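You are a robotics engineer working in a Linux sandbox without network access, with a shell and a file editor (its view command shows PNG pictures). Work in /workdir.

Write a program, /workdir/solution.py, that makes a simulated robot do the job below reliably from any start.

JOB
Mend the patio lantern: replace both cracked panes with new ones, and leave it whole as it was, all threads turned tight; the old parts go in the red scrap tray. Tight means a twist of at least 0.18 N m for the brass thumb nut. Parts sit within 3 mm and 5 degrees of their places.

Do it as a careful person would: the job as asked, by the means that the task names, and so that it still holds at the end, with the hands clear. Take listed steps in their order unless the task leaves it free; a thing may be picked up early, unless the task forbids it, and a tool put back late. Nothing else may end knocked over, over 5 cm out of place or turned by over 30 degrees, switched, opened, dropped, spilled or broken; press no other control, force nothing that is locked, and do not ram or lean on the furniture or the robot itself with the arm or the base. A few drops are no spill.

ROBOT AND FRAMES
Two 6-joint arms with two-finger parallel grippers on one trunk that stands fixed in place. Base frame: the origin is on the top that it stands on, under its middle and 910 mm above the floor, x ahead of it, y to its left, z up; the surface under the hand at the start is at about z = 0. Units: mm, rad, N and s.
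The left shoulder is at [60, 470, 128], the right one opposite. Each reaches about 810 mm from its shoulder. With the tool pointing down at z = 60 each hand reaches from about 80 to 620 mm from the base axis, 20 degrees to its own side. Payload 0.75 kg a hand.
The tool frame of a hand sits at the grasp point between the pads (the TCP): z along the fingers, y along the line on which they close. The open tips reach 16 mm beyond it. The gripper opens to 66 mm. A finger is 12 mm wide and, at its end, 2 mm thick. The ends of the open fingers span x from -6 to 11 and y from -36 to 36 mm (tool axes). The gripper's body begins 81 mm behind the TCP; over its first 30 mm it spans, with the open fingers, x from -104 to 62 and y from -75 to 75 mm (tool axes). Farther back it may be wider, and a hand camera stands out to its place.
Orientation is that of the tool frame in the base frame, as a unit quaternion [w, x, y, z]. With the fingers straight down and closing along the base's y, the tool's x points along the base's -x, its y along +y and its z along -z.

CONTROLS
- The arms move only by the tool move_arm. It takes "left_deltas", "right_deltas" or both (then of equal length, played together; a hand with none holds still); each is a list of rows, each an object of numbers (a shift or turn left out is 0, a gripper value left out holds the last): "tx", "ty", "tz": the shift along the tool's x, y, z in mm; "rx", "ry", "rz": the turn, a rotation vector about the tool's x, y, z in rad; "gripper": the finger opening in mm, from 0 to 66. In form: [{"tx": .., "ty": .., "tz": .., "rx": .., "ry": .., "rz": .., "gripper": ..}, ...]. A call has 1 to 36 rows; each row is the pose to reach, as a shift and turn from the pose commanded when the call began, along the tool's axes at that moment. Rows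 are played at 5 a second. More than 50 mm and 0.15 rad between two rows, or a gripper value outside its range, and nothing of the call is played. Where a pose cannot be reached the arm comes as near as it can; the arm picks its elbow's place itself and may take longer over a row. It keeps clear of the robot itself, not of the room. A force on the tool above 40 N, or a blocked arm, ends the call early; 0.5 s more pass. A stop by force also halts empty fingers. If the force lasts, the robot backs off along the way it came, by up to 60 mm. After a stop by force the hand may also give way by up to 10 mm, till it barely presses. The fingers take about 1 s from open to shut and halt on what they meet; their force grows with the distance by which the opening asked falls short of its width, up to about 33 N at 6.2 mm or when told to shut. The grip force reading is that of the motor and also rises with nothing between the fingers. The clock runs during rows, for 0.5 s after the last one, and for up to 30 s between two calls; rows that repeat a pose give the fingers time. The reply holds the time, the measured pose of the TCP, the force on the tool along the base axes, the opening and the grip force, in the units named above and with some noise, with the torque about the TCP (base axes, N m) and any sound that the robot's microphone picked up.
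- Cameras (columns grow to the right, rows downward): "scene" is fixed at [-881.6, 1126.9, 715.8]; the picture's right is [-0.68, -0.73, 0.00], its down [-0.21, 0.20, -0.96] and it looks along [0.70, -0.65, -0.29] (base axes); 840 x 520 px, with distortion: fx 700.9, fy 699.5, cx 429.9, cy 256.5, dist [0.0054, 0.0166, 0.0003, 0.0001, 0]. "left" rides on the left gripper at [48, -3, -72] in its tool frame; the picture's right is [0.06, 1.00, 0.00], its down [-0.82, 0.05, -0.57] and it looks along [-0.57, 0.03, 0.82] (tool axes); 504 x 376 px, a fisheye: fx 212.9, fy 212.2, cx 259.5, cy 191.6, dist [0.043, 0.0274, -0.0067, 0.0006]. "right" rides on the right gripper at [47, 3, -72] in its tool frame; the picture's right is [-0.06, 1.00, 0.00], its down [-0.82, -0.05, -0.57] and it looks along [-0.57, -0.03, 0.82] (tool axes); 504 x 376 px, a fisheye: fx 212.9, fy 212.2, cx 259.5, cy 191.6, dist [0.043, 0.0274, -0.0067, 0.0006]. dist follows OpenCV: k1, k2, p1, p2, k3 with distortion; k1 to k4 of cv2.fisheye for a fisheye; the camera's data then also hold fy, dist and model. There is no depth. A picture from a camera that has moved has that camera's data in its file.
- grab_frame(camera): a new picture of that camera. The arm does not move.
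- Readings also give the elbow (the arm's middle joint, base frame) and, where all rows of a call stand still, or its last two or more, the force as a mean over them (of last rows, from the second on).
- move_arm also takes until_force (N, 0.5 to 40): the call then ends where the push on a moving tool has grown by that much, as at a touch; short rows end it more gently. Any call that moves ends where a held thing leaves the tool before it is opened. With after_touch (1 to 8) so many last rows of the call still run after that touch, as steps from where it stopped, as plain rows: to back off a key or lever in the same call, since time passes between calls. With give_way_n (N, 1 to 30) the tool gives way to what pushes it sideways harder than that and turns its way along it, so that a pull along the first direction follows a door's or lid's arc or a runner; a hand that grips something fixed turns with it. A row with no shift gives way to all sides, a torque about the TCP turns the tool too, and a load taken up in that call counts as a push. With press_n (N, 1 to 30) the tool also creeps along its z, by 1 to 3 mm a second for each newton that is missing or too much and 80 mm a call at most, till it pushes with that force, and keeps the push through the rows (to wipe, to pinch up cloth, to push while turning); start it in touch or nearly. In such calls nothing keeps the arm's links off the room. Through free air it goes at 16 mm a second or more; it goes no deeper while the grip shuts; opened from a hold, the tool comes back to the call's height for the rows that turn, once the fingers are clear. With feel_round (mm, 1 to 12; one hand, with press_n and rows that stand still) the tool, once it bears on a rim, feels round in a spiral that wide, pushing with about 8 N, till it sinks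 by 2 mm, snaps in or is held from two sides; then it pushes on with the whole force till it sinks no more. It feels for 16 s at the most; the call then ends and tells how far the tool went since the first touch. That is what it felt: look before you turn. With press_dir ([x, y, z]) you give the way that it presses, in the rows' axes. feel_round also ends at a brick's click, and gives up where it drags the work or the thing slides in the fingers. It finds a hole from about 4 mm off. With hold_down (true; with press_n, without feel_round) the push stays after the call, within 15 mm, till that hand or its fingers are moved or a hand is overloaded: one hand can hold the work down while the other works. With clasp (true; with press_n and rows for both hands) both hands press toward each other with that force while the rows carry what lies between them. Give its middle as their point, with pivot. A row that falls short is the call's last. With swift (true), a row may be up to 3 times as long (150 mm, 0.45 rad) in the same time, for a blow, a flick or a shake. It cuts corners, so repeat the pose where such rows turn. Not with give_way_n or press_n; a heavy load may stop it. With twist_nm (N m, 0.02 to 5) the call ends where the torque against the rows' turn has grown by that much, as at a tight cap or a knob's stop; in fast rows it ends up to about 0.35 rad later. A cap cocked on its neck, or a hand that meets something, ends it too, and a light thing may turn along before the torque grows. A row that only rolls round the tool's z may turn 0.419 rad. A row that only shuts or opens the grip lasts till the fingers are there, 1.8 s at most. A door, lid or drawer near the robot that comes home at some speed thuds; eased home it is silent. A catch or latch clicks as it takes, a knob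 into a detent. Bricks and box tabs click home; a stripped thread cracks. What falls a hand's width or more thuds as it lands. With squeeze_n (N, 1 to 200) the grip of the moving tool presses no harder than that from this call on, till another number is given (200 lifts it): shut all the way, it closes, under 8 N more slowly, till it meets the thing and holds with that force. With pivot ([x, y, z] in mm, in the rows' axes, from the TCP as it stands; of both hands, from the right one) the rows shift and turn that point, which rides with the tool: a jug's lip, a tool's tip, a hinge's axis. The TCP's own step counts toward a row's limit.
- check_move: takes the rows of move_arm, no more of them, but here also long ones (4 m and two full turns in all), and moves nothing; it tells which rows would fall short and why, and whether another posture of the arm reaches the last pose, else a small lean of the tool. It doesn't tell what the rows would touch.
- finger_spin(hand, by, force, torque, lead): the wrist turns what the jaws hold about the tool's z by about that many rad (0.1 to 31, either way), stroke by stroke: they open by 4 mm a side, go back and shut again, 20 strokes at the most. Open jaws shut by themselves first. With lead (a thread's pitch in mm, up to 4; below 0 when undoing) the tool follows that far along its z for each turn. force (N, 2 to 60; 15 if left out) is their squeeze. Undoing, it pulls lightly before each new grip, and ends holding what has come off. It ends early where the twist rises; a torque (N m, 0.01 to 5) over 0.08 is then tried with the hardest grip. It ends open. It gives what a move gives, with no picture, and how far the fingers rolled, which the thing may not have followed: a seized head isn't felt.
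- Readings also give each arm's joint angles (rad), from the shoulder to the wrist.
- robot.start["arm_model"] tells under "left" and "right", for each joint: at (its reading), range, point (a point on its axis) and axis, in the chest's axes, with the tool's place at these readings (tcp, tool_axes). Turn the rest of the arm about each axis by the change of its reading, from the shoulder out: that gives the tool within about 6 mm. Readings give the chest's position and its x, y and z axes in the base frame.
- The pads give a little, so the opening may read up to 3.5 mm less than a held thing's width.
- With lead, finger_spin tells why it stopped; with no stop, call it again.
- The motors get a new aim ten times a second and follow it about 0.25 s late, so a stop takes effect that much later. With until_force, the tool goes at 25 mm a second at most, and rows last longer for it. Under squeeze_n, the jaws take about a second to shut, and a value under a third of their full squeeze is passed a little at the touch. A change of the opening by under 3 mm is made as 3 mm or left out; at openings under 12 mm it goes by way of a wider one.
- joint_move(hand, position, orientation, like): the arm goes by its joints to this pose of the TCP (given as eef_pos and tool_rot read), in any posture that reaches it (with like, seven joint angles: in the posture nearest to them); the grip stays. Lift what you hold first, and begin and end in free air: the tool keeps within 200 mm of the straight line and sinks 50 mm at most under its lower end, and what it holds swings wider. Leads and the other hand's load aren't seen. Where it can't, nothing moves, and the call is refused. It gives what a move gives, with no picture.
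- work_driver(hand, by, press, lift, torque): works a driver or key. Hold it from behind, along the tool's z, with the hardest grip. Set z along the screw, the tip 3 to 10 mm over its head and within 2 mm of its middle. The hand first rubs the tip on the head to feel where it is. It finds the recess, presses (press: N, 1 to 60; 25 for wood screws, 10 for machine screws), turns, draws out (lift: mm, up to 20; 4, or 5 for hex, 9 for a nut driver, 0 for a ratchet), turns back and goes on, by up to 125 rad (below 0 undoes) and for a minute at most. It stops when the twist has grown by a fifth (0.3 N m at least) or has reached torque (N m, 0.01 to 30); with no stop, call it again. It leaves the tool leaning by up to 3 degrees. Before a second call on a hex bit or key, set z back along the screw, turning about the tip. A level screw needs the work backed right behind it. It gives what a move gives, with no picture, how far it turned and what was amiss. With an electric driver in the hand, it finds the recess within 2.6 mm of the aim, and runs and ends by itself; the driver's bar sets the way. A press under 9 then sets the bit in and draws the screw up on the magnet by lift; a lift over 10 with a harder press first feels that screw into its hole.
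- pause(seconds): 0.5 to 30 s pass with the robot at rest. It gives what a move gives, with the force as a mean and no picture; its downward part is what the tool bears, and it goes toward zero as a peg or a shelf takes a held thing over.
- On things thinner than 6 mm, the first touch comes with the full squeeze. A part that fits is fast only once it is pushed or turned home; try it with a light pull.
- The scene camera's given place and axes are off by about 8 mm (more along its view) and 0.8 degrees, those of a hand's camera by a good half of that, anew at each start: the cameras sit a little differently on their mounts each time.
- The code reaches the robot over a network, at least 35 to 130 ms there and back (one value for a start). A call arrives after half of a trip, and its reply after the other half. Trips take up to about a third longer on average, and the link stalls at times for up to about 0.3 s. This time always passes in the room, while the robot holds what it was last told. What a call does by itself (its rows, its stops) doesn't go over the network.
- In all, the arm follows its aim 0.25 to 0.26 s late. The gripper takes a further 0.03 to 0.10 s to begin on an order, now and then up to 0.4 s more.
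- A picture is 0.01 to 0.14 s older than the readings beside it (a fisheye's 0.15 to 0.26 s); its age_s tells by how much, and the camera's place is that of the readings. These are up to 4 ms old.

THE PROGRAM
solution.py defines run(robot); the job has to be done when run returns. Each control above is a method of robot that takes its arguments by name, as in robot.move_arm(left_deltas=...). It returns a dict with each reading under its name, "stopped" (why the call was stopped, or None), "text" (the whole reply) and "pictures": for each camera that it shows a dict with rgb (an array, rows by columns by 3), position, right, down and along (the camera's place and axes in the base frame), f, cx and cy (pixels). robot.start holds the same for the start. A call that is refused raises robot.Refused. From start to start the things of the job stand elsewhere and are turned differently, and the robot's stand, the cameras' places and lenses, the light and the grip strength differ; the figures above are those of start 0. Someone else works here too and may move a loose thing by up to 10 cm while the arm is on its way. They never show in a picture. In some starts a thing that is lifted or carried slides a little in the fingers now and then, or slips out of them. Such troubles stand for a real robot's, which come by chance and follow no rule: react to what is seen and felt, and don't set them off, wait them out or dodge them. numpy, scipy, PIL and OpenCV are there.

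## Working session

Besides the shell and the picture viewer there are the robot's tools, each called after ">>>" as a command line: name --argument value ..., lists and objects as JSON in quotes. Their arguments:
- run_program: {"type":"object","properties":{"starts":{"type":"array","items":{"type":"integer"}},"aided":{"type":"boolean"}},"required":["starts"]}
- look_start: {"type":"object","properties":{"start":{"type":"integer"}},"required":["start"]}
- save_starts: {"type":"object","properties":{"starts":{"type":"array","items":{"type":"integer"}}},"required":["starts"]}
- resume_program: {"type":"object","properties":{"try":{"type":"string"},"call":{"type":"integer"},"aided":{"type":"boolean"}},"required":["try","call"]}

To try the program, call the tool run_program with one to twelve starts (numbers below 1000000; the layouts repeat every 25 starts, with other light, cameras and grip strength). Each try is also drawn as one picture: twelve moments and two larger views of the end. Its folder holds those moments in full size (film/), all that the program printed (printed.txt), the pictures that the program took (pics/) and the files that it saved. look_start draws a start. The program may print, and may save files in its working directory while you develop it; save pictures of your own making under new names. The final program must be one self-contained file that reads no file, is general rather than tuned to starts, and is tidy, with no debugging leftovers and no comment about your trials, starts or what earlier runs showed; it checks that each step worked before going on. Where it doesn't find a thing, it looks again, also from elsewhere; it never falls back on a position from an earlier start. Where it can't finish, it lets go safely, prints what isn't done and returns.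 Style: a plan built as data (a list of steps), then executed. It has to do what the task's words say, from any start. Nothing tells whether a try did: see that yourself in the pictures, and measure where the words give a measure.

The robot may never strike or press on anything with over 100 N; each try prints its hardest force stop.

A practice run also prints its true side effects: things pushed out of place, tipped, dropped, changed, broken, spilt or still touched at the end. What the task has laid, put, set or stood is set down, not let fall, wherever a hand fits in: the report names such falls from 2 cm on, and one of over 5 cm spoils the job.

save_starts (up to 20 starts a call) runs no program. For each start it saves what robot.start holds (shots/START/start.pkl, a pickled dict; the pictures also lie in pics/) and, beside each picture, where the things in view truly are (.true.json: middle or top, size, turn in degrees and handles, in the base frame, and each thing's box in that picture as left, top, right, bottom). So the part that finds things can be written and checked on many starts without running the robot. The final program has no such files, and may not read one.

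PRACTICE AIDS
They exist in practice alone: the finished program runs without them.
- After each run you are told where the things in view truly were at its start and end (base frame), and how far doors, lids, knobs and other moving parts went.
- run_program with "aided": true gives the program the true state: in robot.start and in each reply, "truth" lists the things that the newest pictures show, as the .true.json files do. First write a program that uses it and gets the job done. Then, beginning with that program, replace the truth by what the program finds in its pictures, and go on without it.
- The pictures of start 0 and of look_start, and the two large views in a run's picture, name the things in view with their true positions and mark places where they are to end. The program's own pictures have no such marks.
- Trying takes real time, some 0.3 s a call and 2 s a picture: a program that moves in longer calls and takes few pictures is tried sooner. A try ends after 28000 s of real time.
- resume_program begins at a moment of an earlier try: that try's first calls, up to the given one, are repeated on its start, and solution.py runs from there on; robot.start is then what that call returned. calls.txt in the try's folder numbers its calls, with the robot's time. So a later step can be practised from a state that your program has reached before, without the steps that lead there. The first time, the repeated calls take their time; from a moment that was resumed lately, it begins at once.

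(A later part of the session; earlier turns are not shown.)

View /workdir/dev/m.png

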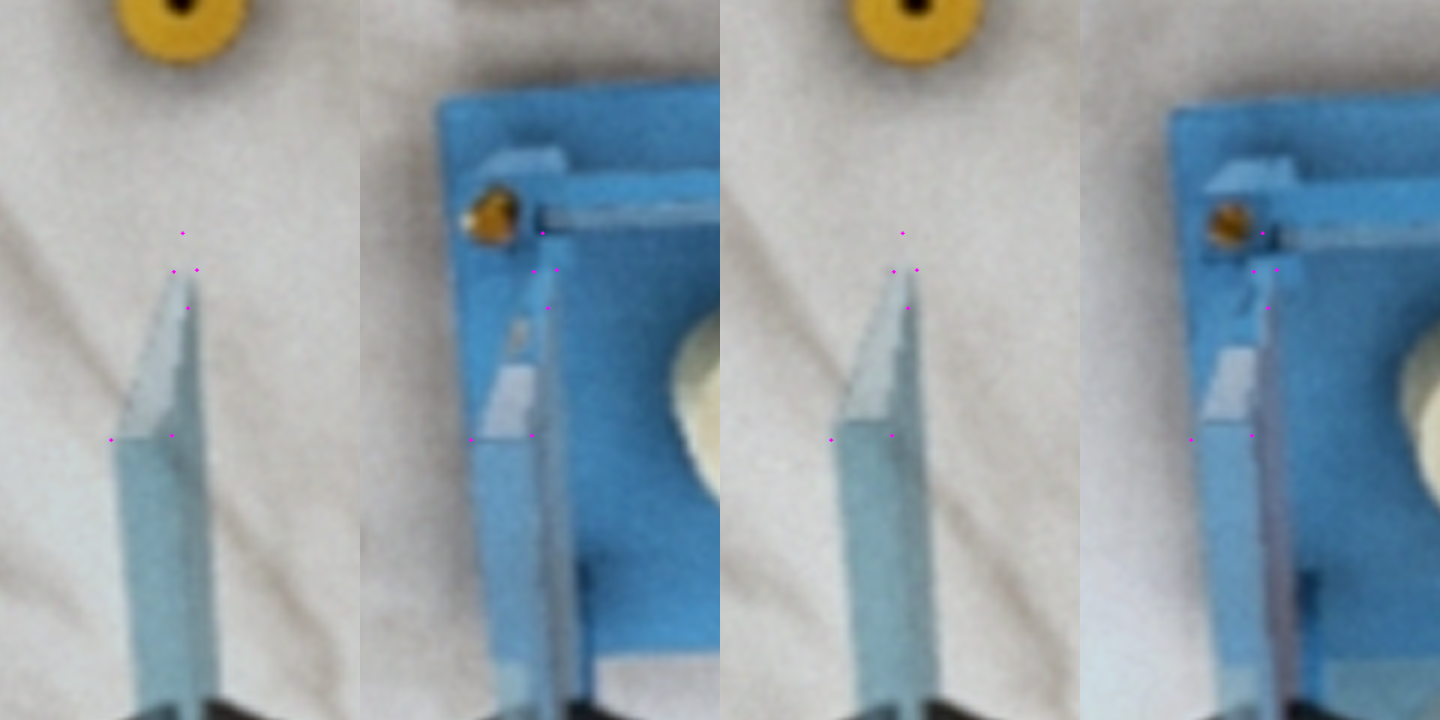

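```bash
cd /workdir && ls && wc -l src/* dev/*.py | tail -60 && cat src/a_geometry.py src/b_vision.py
```

```text
dev
pics
runs
shots
solution.py
src
start0
   101 src/c_models.py
   208 src/d_arm.py
   139 src/e_world.py
   244 src/f_finding.py
   146 src/g_handling.py
   138 src/h_walking.py
   184 src/i_parts.py
   213 src/j_panes.py
    28 src/k_plan.py
     8 dev/base0.py
     1 dev/cur.py
    13 dev/ed.py
    31 dev/exp1.py
    18 dev/exp10.py
    34 dev/exp11.py
    19 dev/exp12.py
    43 dev/exp13.py
    20 dev/exp14.py
    12 dev/exp15.py
     7 dev/exp16.py
    18 dev/exp2.py
    18 dev/exp3.py
    14 dev/exp4.py
    41 dev/exp5.py
    16 dev/exp6.py
    10 dev/exp7.py
    38 dev/exp8.py
    18 dev/exp9.py
    60 dev/exp_common.py
     1 dev/full.py
    10 dev/layouts.py
     4 dev/lib.py
    12 dev/mont.py
    39 dev/off.py
     6 dev/res.py
    12 dev/t1.py
     5 dev/t10.py
     6 dev/t11.py
    36 dev/t12.py
    10 dev/t13.py
     9 dev/t14.py
    18 dev/t2.py
    19 dev/t20.py
    33 dev/t21.py
    12 dev/t22.py
    26 dev/t23.py
    23 dev/t24.py
    10 dev/t25.py
     9 dev/t26.py
    18 dev/t3.py
    13 dev/t4.py
    61 dev/t5.py
     5 dev/t6.py
    25 dev/t7.py
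     9 dev/t8.py
     7 dev/t9.py
    16 dev/tru.py
    51 dev/vis.py
    76 dev/wrap.py
  2859 total
"""Mend the patio lantern: open it, swap the two cracked panes, close it and tighten its nuts."""
from collections import namedtuple
from itertools import chain, product

import cv2
import numpy as np
from scipy import ndimage
from scipy.spatial.transform import Rotation

# ---------------------------------------------------------------- geometry

X, Y, Z = np.eye(3)
DEG = np.pi / 180


def unit(v):
    v = np.asarray(v, float)
    return v / np.maximum(np.linalg.norm(v, axis=-1, keepdims=True), 1e-12)


def wrap(angle, period=2 * np.pi):
    return (angle + period / 2) % period - period / 2


def pose(at=(0, 0, 0), turn=(0, 0, 0)):
    """A 4 x 4 pose from a position and a rotation vector or matrix."""
    turn = np.asarray(turn, float)
    T = np.eye(4)
    T[:3, :3] = turn if turn.ndim == 2 else cv2.Rodrigues(turn)[0]
    T[:3, 3] = at
    return T


def shift(x=0.0, y=0.0, z=0.0):
    return pose((x, y, z))


def about(axis, angle):
    return pose(turn=np.asarray(axis) * angle)


def around(point, axis, angle):
    """A turn about an axis through a point."""
    return pose(point) @ about(axis, angle) @ pose(-np.asarray(point))


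def inv(T):
    return pose(-T[:3, :3].T @ T[:3, 3], T[:3, :3].T)


def carry(T, points):
    return np.asarray(points, float) @ T[:3, :3].T + T[:3, 3]


def rotvec(T):
    return Rotation.from_matrix(T[:3, :3]).as_rotvec()


def twist(T):
    return np.r_[T[:3, 3], rotvec(T)]


def untwist(v):
    return pose(v[:3], v[3:])


def yaw_of(T):
    return np.arctan2(T[1, 0] - T[0, 1], T[0, 0] + T[1, 1])


def tilt_of(T):
    return np.arccos(np.clip(T[2, 2], -1, 1))


def flat(x, y, z, yaw):
    return pose((x, y, z), Z * yaw)


def levelled(T, focus):
    """The upright pose that keeps one point of a body where it is."""
    turn = about(Z, yaw_of(T))
    return pose(carry(T, focus) - carry(turn, focus)) @ turn


def apart(A, B, point=(0, 0, 0)):
    return np.linalg.norm(carry(A, point) - carry(B, point))


DOWN = about(Y, np.pi)

# -------------------------------------------------------------- kinematics

SIDE = {"left": -1, "right": 1}
UPPER_ARM, ELBOW_OFFSET, FOREARM, HAND = 305.9, 0.196, 300.0, 200.0


def shoulder(side):
    return np.array([60.0, -470.0 * SIDE[side], 128.0])


def links(side, q):
    """The frames after each joint; the last one is the tool."""
    frames = [pose(shoulder(side), Z * q[0])]
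    frames.append(frames[-1] @ about(Y, q[1]))
    elbow = UPPER_ARM * np.array([np.sin(ELBOW_OFFSET), 0, np.cos(ELBOW_OFFSET)])
    frames.append(frames[-1] @ pose(elbow, Y * q[2]))
    frames.append(frames[-1] @ about(Z, q[3]))
    frames.append(frames[-1] @ pose(Z * FOREARM, Y * q[4]))
    frames.append(frames[-1] @ pose(Z * HAND, Z * q[5]))
    return frames


def forward(side, q):
    return links(side, q)[-1]


def screws(side, q, point):
    """For each joint, how a point of the hand shifts and turns with it."""
    frames = np.array(links(side, q))
    axes = frames[np.arange(6), :3, [2, 1, 1, 2, 1, 2]]
    return np.c_[np.cross(axes, point - frames[:, :3, 3]), axes]


def backward(side, T):
    """Joint angles for a tool pose (elbow up, wrist bent down), or None out of reach."""
    wrist = T[:3, 3] - HAND * T[:3, 2] - shoulder(side)
    span = np.linalg.norm(wrist)
    bend = (span ** 2 - UPPER_ARM ** 2 - FOREARM ** 2) / (2 * UPPER_ARM * FOREARM)
    if abs(bend) >= 1:
        return None
    bend = np.arccos(bend)
    waist = np.arctan2(wrist[1], wrist[0])
    upper = (np.arctan2(np.hypot(*wrist[:2]), wrist[2])
             - np.arctan2(FOREARM * np.sin(bend), UPPER_ARM + FOREARM * np.cos(bend)))
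    R = (about(Z, waist) @ about(Y, upper + bend))[:3, :3].T @ T[:3, :3]
    return np.array([waist, upper - ELBOW_OFFSET, bend + ELBOW_OFFSET, np.arctan2(R[1, 2], R[0, 2]),
                     np.arccos(np.clip(R[2, 2], -1, 1)), np.arctan2(R[2, 1], -R[2, 0])])


def read_joints(side, reply):
    q = np.delete(np.array(reply[side + "_joint angles"], float), 2)
    return q * [SIDE[side], 1, 1, SIDE[side], 1, SIDE[side]]


def read_pose(side, reply):
    w, x, y, z = reply[side + "_tool_rot"]
    return pose(reply[side + "_eef_pos"], Rotation.from_quat([x, y, z, w]).as_matrix())


# ------------------------------------------------------------------ pictures

class View:
    """One picture with its lens model, white-balanced on the table top."""

    def __init__(self, picture):
        rgb = picture["rgb"].astype(np.float32)
        total = rgb.sum(axis=2)
        grey = (np.ptp(rgb, axis=2) < 0.12 * total) & (total > np.percentile(total, 60))
        white = np.median(rgb[grey], axis=0) if grey.sum() > 500 else np.full(3, 180.0)
        self.rgb = rgb / white.astype(np.float32)
        self.size = np.array(rgb.shape[1::-1])
        self.focal = np.array([picture["f"], picture.get("fy", picture["f"])])
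        self.centre = np.array([picture["cx"], picture["cy"]])
        self.dist = np.array(picture["dist"], float)
        self.fisheye = picture["model"] == "fisheye"
        axes = np.c_[picture["right"], picture["down"], picture["along"]]
        self.pose = pose(picture["position"], Rotation.from_matrix(axes).as_matrix())

    def _radius(self, angle):
        k = self.dist
        if self.fisheye:
            s = angle ** 2
            return angle * (1 + s * (k[0] + s * (k[1] + s * (k[2] + s * k[3]))))
        t = np.tan(np.minimum(angle, 1.2))
        return t * (1 + t ** 2 * (k[0] + t ** 2 * k[1]))

    def project(self, points):
        across = np.maximum(np.hypot(points[..., 0], points[..., 1]), 1e-9)
        scale = self._radius(np.arctan2(across, points[..., 2])) / across
        return self.centre + self.focal * points[..., :2] * scale[..., None]

    def rays(self, pixels):
        offset = (np.asarray(pixels, float) - self.centre) / self.focal
        angles = np.linspace(0, 1.6 if self.fisheye else 1.2, 1500)
        angle = np.interp(np.linalg.norm(offset, axis=-1), self._radius(angles), angles)[..., None]
        return np.concatenate([unit(offset) * np.sin(angle), np.cos(angle)], axis=-1)

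    def inside(self, pixels, margin=2):
        ok = np.all((pixels >= margin) & (pixels <= self.size - 1 - margin), axis=-1)
        if self.fisheye:
            ok &= np.linalg.norm(pixels - self.centre, axis=-1) < 250 - margin
        return ok

    def colours(self, pixels):
        where = [pixels[..., 1], pixels[..., 0]]
        return np.stack([ndimage.map_coordinates(self.rgb[..., c], where, order=1, mode="nearest")
                         for c in range(3)], axis=-1)


def ramp(value, low, high):
    return np.clip((value - low) / (high - low), 0, 1)


def likeness(material, rgb):
    """How much a white-balanced colour looks like a material, from 0 to 1."""
    total = rgb.sum(axis=-1) + 0.08
    r, g, b = np.moveaxis(rgb, -1, 0) / total
    if material == "blue":
        return ramp(b - r, 0.04, 0.26)
    if material == "glass":
        return ramp(b - r, 0.01, 0.09)
    if material == "brass":
        return ramp(np.minimum(r, 1.2 * g) - b, 0.08, 0.30)
    if material == "copper":
        return ramp(r - b, 0.08, 0.30) * ramp(g - b, -0.02, 0.04)
    if material == "wood":
        return ramp(r - b, 0.10, 0.26) * ramp(g - b, 0.03, 0.09)
    if material == "wax":
        return ramp(r - b, -0.12, 0.02)
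    if material == "hole":
        return -0.6 * np.log(rgb[..., 1] + 0.05)
    if material == "red":
        return ramp(r - g, 0.15, 0.45) * ramp(g - b, 0.10, 0.05)
    return ramp(total, 1.2, 0.7) * ramp(np.ptp(rgb, axis=-1), 0.20, 0.10)


# -------------------------------------------------------------- solid models

class Box:
    def __init__(self, material, low, high, bevel=0.0, traced=True):
        self.material, self.bevel, self.traced = material, bevel, traced
        self.low, self.high = np.array(low, float), np.array(high, float)

    def hit(self, eye, rays):
        rays = np.where(np.abs(rays) < 1e-9, 1e-9, rays)
        a, b = (self.low - eye) / rays, (self.high - eye) / rays
        near, far = np.minimum(a, b).max(axis=-1), np.maximum(a, b).min(axis=-1)
        return np.where((near < far) & (near > 0), near, np.inf)

    def outline(self, eye, step):
        """Points on the silhouette, their tangents and a direction that leads outward."""
        ends = (self.low + self.bevel, self.high - self.bevel)
        for along in range(3):
            i, j = (along + 1) % 3, (along + 2) % 3
            for si in (0, 1):
                for sj in (0, 1):
                    corner, out = np.zeros(3), np.zeros(3)
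                    corner[i], corner[j] = ends[si][i], ends[sj][j]
                    out[i], out[j] = 2 * si - 1, 2 * sj - 1
                    facing = (eye - corner) * out
                    if facing[i] * facing[j] > 0:
                        continue
                    first, last = ends[0][along], ends[1][along]
                    count = int((last - first) / step)
                    points = np.tile(corner, (count, 1))
                    points[:, along] = first + (np.arange(count) + 0.5) * (last - first) / max(count, 1)
                    yield points, np.eye(3)[along], out, self.bevel


class Drum:
    def __init__(self, material, at, radius, bottom, top, traced=True):
        self.material, self.radius, self.traced = material, radius, traced
        self.centre, self.bottom, self.top = at * (1.0, 1.0, 0.0), at[2] + bottom, at[2] + top

    def hit(self, eye, rays):
        eye = eye - self.centre
        a = np.maximum((rays[..., :2] ** 2).sum(axis=-1), 1e-12)
        b = rays[..., :2] @ eye[:2]
        room = b ** 2 - a * (eye[:2] @ eye[:2] - self.radius ** 2)
        root = np.sqrt(np.maximum(room, 0))
        rise = np.where(np.abs(rays[..., 2]) < 1e-9, 1e-9, rays[..., 2])
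        c, d = (self.bottom - eye[2]) / rise, (self.top - eye[2]) / rise
        near = np.maximum((-b - root) / a, np.minimum(c, d))
        far = np.minimum((-b + root) / a, np.maximum(c, d))
        return np.where((room > 0) & (near < far) & (near > 0), near, np.inf)

    def outline(self, eye, step):
        angles = np.linspace(0, 2 * np.pi, max(int(2 * np.pi * self.radius / step), 12), endpoint=False)
        out = np.c_[np.cos(angles), np.sin(angles), np.zeros(len(angles))]
        rim = self.centre + self.radius * out
        for height, up in ((self.top, 1), (self.bottom, -1)):
            keep = np.sum((eye - rim) * out, axis=1) * (eye[2] - height) * up < 0
            yield rim[keep] + Z * height, np.cross(Z, out[keep]), out[keep] + Z * up, 0.0
        if np.hypot(*(eye - self.centre)[:2]) > 1.5 * self.radius:
            heights = np.arange(self.bottom + step / 2, self.top, step)
            for sign in (-1, 1):
                yield self.centre + np.outer(heights, Z), Z, sign * np.cross(Z, eye - self.centre), self.radius


def cast(bodies, rays):
    """Distance to, and material of, the first solid along camera rays; bodies are (pose in camera, solids)."""
    depth = np.full(rays.shape[:-1], np.inf)
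    material = np.full(rays.shape[:-1], "", dtype="U6")
    for T, solids in bodies:
        eye, local = inv(T)[:3, 3], rays @ T[:3, :3]
        for solid in solids:
            distance = solid.hit(eye, local)
            nearer = distance < depth
            depth[nearer], material[nearer] = distance[nearer], solid.material
    return depth, material


class Edges:
    """Points of a model's edges, with the pixels where they are expected or were found."""

    def __init__(self, view, T, points, tangents, outward, materials):
        self.view, self.points, self.materials = view, points, np.asarray(materials)
        self.pixels = view.project(carry(T, points))
        across = unit(view.project(carry(T, points + 0.2 * tangents)) - self.pixels)[:, ::-1] * [1, -1]
        away = view.project(carry(T, points + 0.2 * outward)) - self.pixels
        self.normals = across * np.sign(np.sum(across * away, axis=1))[:, None]
        self.keep(view.inside(self.pixels, 4) & (carry(T, points)[:, 2] > 0))

    def keep(self, chosen):
        for name in ("points", "materials", "pixels", "normals"):
            setattr(self, name, getattr(self, name)[chosen])
        return self

    def measure(self, reach):
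        """Find each edge in the picture within reach pixels; keeps those that were found."""
        steps = np.arange(-reach - 3, reach + 3.1, 0.5)
        where = self.pixels[:, None] + steps[:, None] * self.normals[:, None]
        profile = self.view.colours(where)
        like = np.zeros(profile.shape[:2])
        for material in set(self.materials):
            mine = self.materials == material
            like[mine] = likeness(material, profile[mine])
        bright = ~np.isin(self.materials, ("black", "hole"))
        blocked = ~self.view.inside(where) | ((likeness("black", profile) > 0.5) & bright[:, None])
        drop = like[:, 3:-9] - like[:, 9:-3]
        drop[blocked[:, :-12] | blocked[:, 12:] | blocked[:, 9:-3] | blocked[:, 3:-9]] = 0
        best = np.argmax(drop * np.exp(-0.5 * (steps[6:-6] / (reach + 1)) ** 2), axis=1)
        rows = np.arange(len(best))
        offset = steps[6:-6][best] if len(best) else np.zeros(0)
        for _ in range(2):
            near = offset[:, None] + np.arange(-2, 2.1, 0.5)
            strip = self.view.colours(self.pixels[:, None] + near[..., None] * self.normals[:, None])
            contrast = strip[:, 0] - strip[:, -1]
            share = np.sum((strip - strip[:, -1:]) * contrast[:, None], axis=2)
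            share /= np.sum(contrast ** 2, axis=1)[:, None] + 1e-6
            offset = offset + np.clip(0.5 * (share.sum(axis=1) - 0.5) - 2, -1.5, 1.5)
        self.wanted = self.materials[~blocked[:, len(steps) // 2 - 6:len(steps) // 2 + 7].any(axis=1)]
        self.pixels = self.pixels + offset[:, None] * self.normals
        return self.keep(drop[rows, best] > 0.35)

    def misfit(self, T):
        return np.sum((self.view.project(carry(T, self.points)) - self.pixels) * self.normals, axis=1)


def outline(view, T, solids, others=(), spacing=3.0):
    """The visible edges of a body where it stands out against another material."""
    eye = inv(T)[:3, 3]
    points, tangents, outward, materials = [], [], [], []
    for solid in (s for s in solids if s.traced):
        middle = (solid.low + solid.high) / 2 if isinstance(solid, Box) else solid.centre + Z * solid.top
        step = spacing * np.linalg.norm(middle - eye) / view.focal[0]
        for p, tangent, out, radius in solid.outline(eye, step):
            tangent = np.broadcast_to(tangent, p.shape)
            normal = unit(np.cross(tangent, p - eye))
            normal *= np.sign(np.sum(normal * out, axis=-1))[:, None]
            points.append(p + radius * normal)
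            tangents.append(tangent)
            outward.append(normal)
            materials += [solid.material] * len(p)
    edges = Edges(view, T, *(np.concatenate(a) for a in (points, tangents, outward)), materials)
    probes = edges.pixels[:, None] + np.array([-1.2, 1.5, 3.0])[:, None] * edges.normals[:, None]
    depth, found = cast([(T, solids), *others], view.rays(probes))
    distance = np.linalg.norm(carry(T, edges.points), axis=1)
    return edges.keep((found[:, 0] == edges.materials) & np.all(found[:, 1:] != edges.materials[:, None], axis=1)
                      & (depth.min(axis=1) > distance - 12) & (depth[:, 1] > distance - 5))


def robust_solve(misfit, x, spread, scale, noise, rounds=4):
    """Gauss-Newton with Cauchy weights; x is held near zero with the given spread."""
    for _ in range(rounds):
        error = misfit(x)
        steps = 1e-3 * spread
        J = np.stack([(misfit(x + h * e) - error) / h for h, e in zip(steps, np.eye(len(x)))], axis=1)
        weight = 1 / (1 + (error / scale) ** 2) / noise ** 2
        information = J.T @ (weight[:, None] * J) + np.diag(spread ** -2.0)
        x = x - np.linalg.solve(information, J.T @ (weight * error) + x / spread ** 2)
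    return x, information


Fit = namedtuple("Fit", "pose covariance quality count")


def fit(view, T, solids, spread, focus, others=(), reaches=(12, 6, 3, 2)):
    """Refine a body's pose in the camera frame by its edges; spread is the doubt about T at the focus."""
    def place(x):
        return T @ pose(focus) @ untwist(x) @ pose(-np.asarray(focus))

    x, spread = np.zeros(6), np.array(spread, float)
    for reach in reaches:
        edges = outline(view, place(x), solids, others).measure(reach)
        if len(edges.points) < 12:
            return Fit(T, np.diag(spread ** 2), 0.0, 0)
        x, information = robust_solve(lambda x: edges.misfit(place(x)), x, spread,
                                      max(reach / 5, 0.4), max(reach / 2, 1.0), 3)
    good = edges.materials[np.abs(edges.misfit(place(x))) < 1.0]
    kinds, wanted = np.unique(edges.wanted, return_counts=True)
    shares = [min(np.sum(good == kind) / count, 1) for kind, count in zip(kinds, wanted)]
    quality = np.average(shares, weights=np.sqrt(wanted)) if len(kinds) and np.all(np.abs(x) < 4 * spread) else 0.0
    return Fit(place(x), np.linalg.inv(information), quality, len(good))


def search(view, seeds, solids, period, window):
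    """Likely poses of an upright body near some seed poses, best first, by the contrast along its outline."""
    maps = {kind: cv2.GaussianBlur(likeness(kind, view.rgb), (0, 0), 1.5)
            for kind in {solid.material for solid in solids if solid.traced} - {"hole"}}
    dark = cv2.dilate((likeness("black", view.rgb) > 0.5).astype(np.uint8), np.ones((5, 5), np.uint8))
    moves = np.array([(x, y, 0) for x, y in product(np.linspace(-window, window, 15), repeat=2)])
    scored = []
    for seed, yaw in product(seeds, np.arange(0, period, 12 * DEG) if period else [0.0]):
        T = seed @ about(Z, yaw)
        edges = outline(view, inv(view.pose) @ T, solids, spacing=5)
        pixels = view.project(carry(inv(view.pose), carry(T, edges.points) + moves[:, None]))
        probes = pixels + np.array([-3.5, 3.5])[:, None, None, None] * edges.normals
        column, row = np.moveaxis(np.clip(np.rint(probes), 0, view.size - 1).astype(int), -1, 0)
        seen = view.inside(probes).all(axis=0) & ~dark[row, column].any(axis=0)
        contrast = np.zeros(seen.shape)
        for kind, like in maps.items():
            inner, outer = like[row, column]
            contrast += (inner - outer) * seen * (edges.materials == kind)
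        score = contrast.sum(axis=1) / (seen.sum(axis=1) + 12)
        scored.append((score.max(), pose(moves[score.argmax()]) @ T))
    return [T for score, T in sorted(scored, key=lambda entry: -entry[0]) if score > 0.15]


def blobs(view, material, height):
    """Where patches of a material lie, if they are at this height: position and width in mm."""
    mask = cv2.morphologyEx((likeness(material, view.rgb) > 0.5).astype(np.uint8), cv2.MORPH_OPEN, np.ones((3, 3)))
    _, _, stats, centres = cv2.connectedComponentsWithStats(mask)
    for area, centre in sorted(zip(stats[1:, 4], centres[1:]), key=lambda entry: -entry[0]):
        ray = view.pose[:3, :3] @ view.rays(centre)
        if ray[2] < -0.25:
            distance = (height - view.pose[2, 3]) / ray[2]
            yield view.pose[:3, 3] + distance * ray, np.sqrt(area) * distance / view.focal[0]
```

```bash
cd /workdir && cat src/c_models.py src/d_arm.py
```

```text
# -------------------------------------------------------------------- models

STUD, STUD_TIP, POST_TOP = 52.5, 170.0, 143.0
PANE_HALF, PANE_HEIGHT, PANE_FLOOR = 46.5, 113.0, 28.0
SLOT_FLOOR, TRAY_FLOOR, NUT_TOP = 8.0, 4.0, 17.0
CORNERS = np.array([(1, 1), (-1, 1), (-1, -1), (1, -1)])

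# Where each part belongs in the lantern; a pane's frame is at the middle of its lower edge, with x along it.
SEATS = {"frame": shift(z=143), "roof": shift(z=153),
         "first nut": shift(STUD, STUD, 157), "second nut": shift(-STUD, -STUD, 157)}
WINDOWS = [about(Z, k * np.pi / 2) @ shift(0, -50, PANE_FLOOR) for k in range(4)]
SLOTS = [shift(0, y, SLOT_FLOOR) for y in (-25, 25)]


def body_solids(at):
    solids = [Box("blue", at + (-70, -70, 0), at + (70, 70, 28), 2), Drum("wax", at, 21.05, 28, 73)]
    for x, y in CORNERS:
        post = at + (50 * x, 50 * y, 0)
        solids += [Box("blue", post + (-7, -7, 28), post + (7, 7, POST_TOP), traced=False),
                   Drum("brass", at + (STUD * x, STUD * y, 0), 2.92, POST_TOP, 168.7 if x == y else 149)]
    return solids


def frame_solids(at):
    bars = [((-64, -64), (64, -42)), ((-64, 42), (64, 64)), ((-64, -42), (-42, 42)), ((42, -42), (64, 42))]
    return [Box("copper", at + (*low, 0), at + (*high, 10)) for low, high in bars]


def roof_solids(at):
    return [Box("blue", at + (-74, -74, 0), at + (74, 74, 4)), Drum("blue", at, 17, 4, 57, traced=False)]


def nut_solids(at):
    return [Drum("brass", at, 12.55, 16.7, 16.8), Drum("brass", at, 12.5, 5, 16.7, traced=False),
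            Drum("hole", at, 3.2, 16.8, 16.9)]


def pane_solids(at):
    return [Box("glass", at + (-PANE_HALF, -1.5, 0), at + (PANE_HALF, 1.5, PANE_HEIGHT))]


def tray_solids(at):
    return [Box("red", at + (-120, -85, 0), at + (120, 85, 30))]


def block_solids(at):
    return [Box("wood", at + (-60, -55, 0), at + (60, 55, 34))]


# colour and height are those of the patch that gives a thing away; period is the turn that leaves it the same.
Kind = namedtuple("Kind", "solids colour height width period hull")
NUT = Kind(nut_solids, "brass", 12, 26, 0, [(13, 13, 0, 17)])
KINDS = {"lantern": Kind(body_solids, "blue", 110, 150, np.pi, [(70, 70, 0, 28), (57, 57, 28, 170)]),
         "frame": Kind(frame_solids, "copper", 8, 100, np.pi / 2, [(64, 64, 0, 10)]),
         "roof": Kind(roof_solids, "blue", 10, 148, np.pi / 2, [(74, 74, 0, 4), (42, 42, 4, 20), (17, 17, 20, 72)]),
         "first nut": NUT, "second nut": NUT,
         "pane": Kind(pane_solids, "glass", 2, 100, np.pi, [(PANE_HALF, 1.5, 0, PANE_HEIGHT)]),
         "tray": Kind(tray_solids, "red", 18, 200, np.pi, [(120, 85, 0, 30)]),
         "block": Kind(block_solids, "wood", 25, 115, np.pi, [(60, 55, 0, 34), (47, 31, 34, 121)])}

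# Grasps are poses of the tool in a part's frame; width is what the fingers read on it, weight is in N.
Part = namedtuple("Part", "grasps opening width weight")
QUARTERS = [about(Z, k * np.pi / 2) for k in range(4)]
NUT_PART = Part([flat(0, 0, 18.5, k * np.pi / 4) @ DOWN for k in range(8)], 38, 23.5, 0.6)
PANE_GRASP = shift(11.5, 0, 99) @ about(X, np.pi)
PARTS = {"roof": Part([turn @ flat(0, 0, 43, np.pi / 4) @ DOWN for turn in QUARTERS], 60, 32.0, 3.0),
         "frame": Part([turn @ flat(53, 0, 15.5, way * np.pi / 2) @ DOWN for turn in QUARTERS for way in (1, -1)],
                       40, 21.0, 2.0),
         "first nut": NUT_PART, "second nut": NUT_PART,
         "pane": Part([PANE_GRASP], 24, 1.8, 0.7)}

MOUNT = {"left": pose((47.5, -2.97, -71.55), (-0.4908, -0.4614, 1.4590)),
         "right": pose((47.4, 2.97, -71.40), (-0.4687, -0.4980, 1.5733))}
FINGER_LINES = [((8.68, 2.85, 12.29), (16.47, 19.69, -26.26), (1, 1, 0.3), 14),
                ((6.51, 0.02, 14.45), (0.0, -0.06, 14.21), (0, -1, 1), 5),
                ((-2.64, 0.29, 10.99), (-19.16, 4.92, -34.98), (-1, -1, 0), 16)]


def finger_edges(view, T, opening):
    parts = []
    for first, last, out, count in FINGER_LINES:
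        for mirror in np.array([[1, -1, 1], [1, 1, 1]]):
            points = (np.linspace(first, last, count) + Y * opening / 2) * mirror
            parts.append((points, np.tile(unit(points[-1] - points[0]), (count, 1)),
                          np.tile(unit(out) * mirror, (count, 1))))
    points, tangents, outward = (np.concatenate(a) for a in zip(*parts))
    return Edges(view, T, points, tangents, outward, ["black"] * len(points))


def fit_mount(side, views):
    """The camera's pose in the tool frame, from pictures of the fingers at several openings."""
    def tool_in_camera(x):
        return inv(MOUNT[side] @ untwist(x))

    x = np.zeros(6)
    for reach in (30, 20, 12, 6, 3, 2):
        found = [finger_edges(view, tool_in_camera(x), view.opening).measure(reach) for view in views]
        x, _ = robust_solve(lambda x: np.concatenate([edges.misfit(tool_in_camera(x)) for edges in found]), x,
                            np.array([5, 5, 5, 0.006, 0.006, 0.006]), max(reach / 5, 0.3), max(reach / 5, 0.6))
    return inv(tool_in_camera(x))

# --------------------------------------------------------------- arm control

STIFFNESS = np.array([130.0, 400.0, 250.0, 65.0, 90.0, 8.0])
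JOINT_LOW = np.array([-1.10, -1.2, 0.42, -2.0, 0.30, -2.90])
JOINT_HIGH = np.array([1.315, 1.15, 2.70, 2.0, 2.16, 2.90])
ROW_KEYS = ("tx", "ty", "tz", "rx", "ry", "rz")


class Trouble(Exception):
    """A step did not work out."""


class Slip(Trouble):
    """A held thing has left the fingers."""


def droop(q):
    """How far the soft joints sag under gravity, and the dead band that friction gives them."""
    upper, fore = np.sin(q[1] + ELBOW_OFFSET), np.sin(q[1] + q[2])
    sag = np.array([0, 0.0175 * upper + 0.014 * fore, 0.0066 * fore, 0, 0, 0])
    return sag, np.array([0.0021, 0.0084 * upper + 0.0156 * fore, 0.0087, 0.0032, 0.0047, 0.0024])


class Arm:
    """One arm. Poses are true ones: the readings corrected by the calibrated joint offsets."""

    def __init__(self, robot, side):
        self.robot, self.side, self.reply = robot, side, robot.start
        self.offsets, self.mount, self.bias = np.zeros(6), MOUNT[side], np.zeros(6)
        self.load = None
        self.guess_command()

    def call(self, control, **arguments):
        self.reply = getattr(self.robot, control)(**arguments)
        if self.load and self.opening < max(PARTS[self.load.name].width - 6, 0.7):
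            self.guess_command()
            raise Slip(f"the {self.load.name} has slipped out of the fingers")
        return self.reply

    def reading(self, name):
        return np.array(self.reply[f"{self.side}_{name}"], float)

    @property
    def joints(self):
        coarse = read_joints(self.side, self.reply)
        fine = backward(self.side, read_pose(self.side, self.reply))
        if fine is None or np.abs(wrap(fine - coarse)).max() > 0.012:
            return coarse
        return coarse + wrap(fine - coarse)

    @property
    def tool(self):
        return forward(self.side, self.joints + self.offsets)

    @property
    def opening(self):
        return float(self.reading("opening"))

    def solve(self, T, margin=0.0):
        """The joint readings at a tool pose, or None where the arm can't take it."""
        q = backward(self.side, T)
        if q is None:
            return None
        q = q - self.offsets
        mirrored = q * [SIDE[self.side], 1, 1, 1, 1, 1]
        room = margin * np.array([1, 2, 5, 2, 1, 2])
        return q if np.all((mirrored > JOINT_LOW + room) & (mirrored < JOINT_HIGH - room)) else None

    def need(self, T):
        q = self.solve(T)
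        if q is None:
            raise Trouble(f"the {self.side} arm can't reach {np.round(T[:3, 3])}")
        return q

    def raised(self, T, rise):
        """A pose above T, leaning toward the shoulder about its lowest point as far as the reach needs."""
        foot = carry(T, Z * (self.load.hang if self.load else 0.0))
        axis = unit(np.cross(Z, shoulder(self.side) - foot))
        poses = (shift(z=rise) @ around(foot, axis, lean) @ T for lean in np.arange(0, 0.9, 0.03))
        return next((P for P in poses if self.reaches(P)), None)

    def above(self, T, rise):
        P = self.raised(T, rise)
        if P is None:
            raise Trouble(f"the {self.side} arm can't get above {np.round(T[:3, 3])}")
        return P

    def reaches(self, T):
        q = self.solve(T)
        return q is not None and q[2] > JOINT_LOW[2] + 0.08

    def guess_command(self):
        """Rows count from the commanded pose; after a stop it is only known roughly."""
        self.command = forward(self.side, self.joints - droop(self.joints)[0] - self.bias)
        self.anchored = False

    def anchor(self):
        """Command the present pose in absolute terms, so that the commanded pose is known again."""
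        self.bias = np.zeros(6)
        T = forward(self.side, self.joints - droop(self.joints)[0])
        x, y, z, w = map(float, Rotation.from_matrix(T[:3, :3]).as_quat())
        self.call("joint_move", hand=self.side, position=T[:3, 3].tolist(), orientation=[w, x, y, z],
                  like=self.reading("joint angles").tolist())
        self.command, self.anchored = T, True

    def play(self, commands, gripper=None, **options):
        """Send joint-space commands as rows."""
        poses, last = [], self.command
        for T in (forward(self.side, q) for q in commands):
            step = twist(inv(last) @ T)
            count = int(max(np.linalg.norm(step[:3]) / 48, np.linalg.norm(step[3:]) / 0.145)) + 1
            poses += [last @ untwist(step * (i + 1) / count) for i in range(count)]
            last = T
        while poses:
            rows = []
            for T in poses[:36]:
                step = twist(inv(self.command) @ T)
                if rows and np.linalg.norm(step[3:]) > 2.8:
                    break
                rows.append(dict(zip(ROW_KEYS, map(float, step))))
                if gripper is not None:
                    rows[-1]["gripper"] = float(gripper)
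            reply = self.call("move_arm", **{self.side + "_deltas": rows}, **options)
            self.command, poses = poses[len(rows) - 1], poses[len(rows):]
            if reply["stopped"] or "out of reach" in reply["text"]:
                self.guess_command()
                raise Trouble(f"the {self.side} arm was stopped on its way")

    def follow(self, path, gripper=None, push=(0, 0, 0), lead=1.0, relax=True, start=None, **options):
        """Go through joint readings, leading each joint by its sag, its friction and the wanted push."""
        path = np.array(path)
        moves = np.diff(np.vstack([self.joints if start is None else start, path]), axis=0)
        ways = np.clip(moves * len(path) / (0.15 * np.abs(moves).sum(axis=0) + 0.0015), -1, 1)
        commands, weight = [], PARTS[self.load.name].weight if self.load else 0.0
        for q, way, force in zip(path, ways, np.broadcast_to(push, (len(path), 3))):
            sag, friction = droop(q)
            levers = screws(self.side, q, forward(self.side, q)[:3, 3])[:, :3] / 1000
            rest = q - sag - self.bias + levers @ (force + Z * weight) / STIFFNESS
            commands.append(rest + lead * friction * way)
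        if relax:
            commands += [commands[-1], commands[-1], rest]
        self.play(commands, gripper, **options)

    def swing(self, last, gripper=None):
        """A free move to these joint readings."""
        if not self.anchored:
            self.anchor()
        first = self.joints
        points = [forward(self.side, q)[:3, 3] for q in np.linspace(first, last, 6)]
        way, turn = np.linalg.norm(np.diff(points, axis=0), axis=1).sum(), np.abs(last - first)
        count = int(max(way / 34, (turn[0] + turn[5]) / 0.13, turn.max() / 0.10)) + 2
        share = np.arange(1, count + 1) / count
        share = 0.5 * share + 0.25 * (1 - np.cos(np.pi * share))
        self.follow(first + share[:, None] * (last - first), gripper)

    def straight(self, first, last, step):
        turn, way = rotvec(last @ inv(first)), last[:3, 3] - first[:3, 3]
        count = int(max(np.linalg.norm(way), 250 * np.linalg.norm(turn)) / step) + 1
        return [self.need(pose(first[:3, 3] + way * s, (pose(turn=turn * s) @ first)[:3, :3]))
                for s in np.arange(1, count + 1) / count]

    def line(self, T, step=12.0, **options):
        """A straight move of the tool; step is the way in mm per row."""
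        self.follow(self.straight(self.tool, T, step), **options)

    def settle(self, T, tolerance=0.8, point=(0, 0, 0), tries=8):
        """Correct in free air until a point of the tool is at its place; returns the miss."""
        goal = self.need(T)
        for attempt in range(tries + 1):
            miss = np.linalg.norm((carry(self.tool, point) - carry(T, point)) * [1, 1, 0.5])
            if attempt == tries or (miss < tolerance and np.linalg.norm(rotvec(inv(T) @ self.tool)) < 0.012):
                return miss
            error = self.joints - goal
            self.bias = self.bias + np.sign(error) * np.maximum(np.abs(error) - 0.002, 0) * (0.5 if attempt else 0.3)
            self.follow([goal])

    def jiggle(self, point, moves):
        """Shift a point of the tool by (x, y, yaw) moves with waist and wrist alone, so that the push stays."""
        base = backward(self.side, self.command)
        used = [0, 4, 5]
        gain = screws(self.side, self.joints + self.offsets, carry(self.tool, point))[used][:, [0, 1, 5]]
        turns = np.zeros((len(moves), 6))
        turns[:, used] = np.asarray(moves) @ np.linalg.inv(gain)
        ways = np.clip(np.diff(turns, axis=0, prepend=0 * turns[:1]) / 0.0003, -1, 1)
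        self.play([*(base + turns + droop(base)[1] * ways), base + turns[-1]])

    def roll(self, angle, step=0.4, **options):
        """Turn the tool about its own axis."""
        count = int(abs(angle) / step) + 1
        rows = [{"rz": float(angle * min(i + 1, count) / count)} for i in range(count + 1)]
        self.call("move_arm", **{self.side + "_deltas": rows}, **options)
        self.command = self.command @ about(Z, angle)
        if self.reply["stopped"]:
            self.guess_command()
        return not self.reply["stopped"]

    def grip(self, opening, squeeze=200):
        row = {"gripper": float(opening)}
        self.call("move_arm", **{self.side + "_deltas": [row, row]}, squeeze_n=squeeze)
        return self.opening

    def look(self):
        self.call("pause", seconds=0.5)
        view = View(self.robot.grab_frame(camera=self.side)["pictures"][self.side])
        view.arm, view.joints, view.opening, view.pose = self, self.joints, self.opening, self.tool @ self.mount
        view.load = self.load
        return view
```

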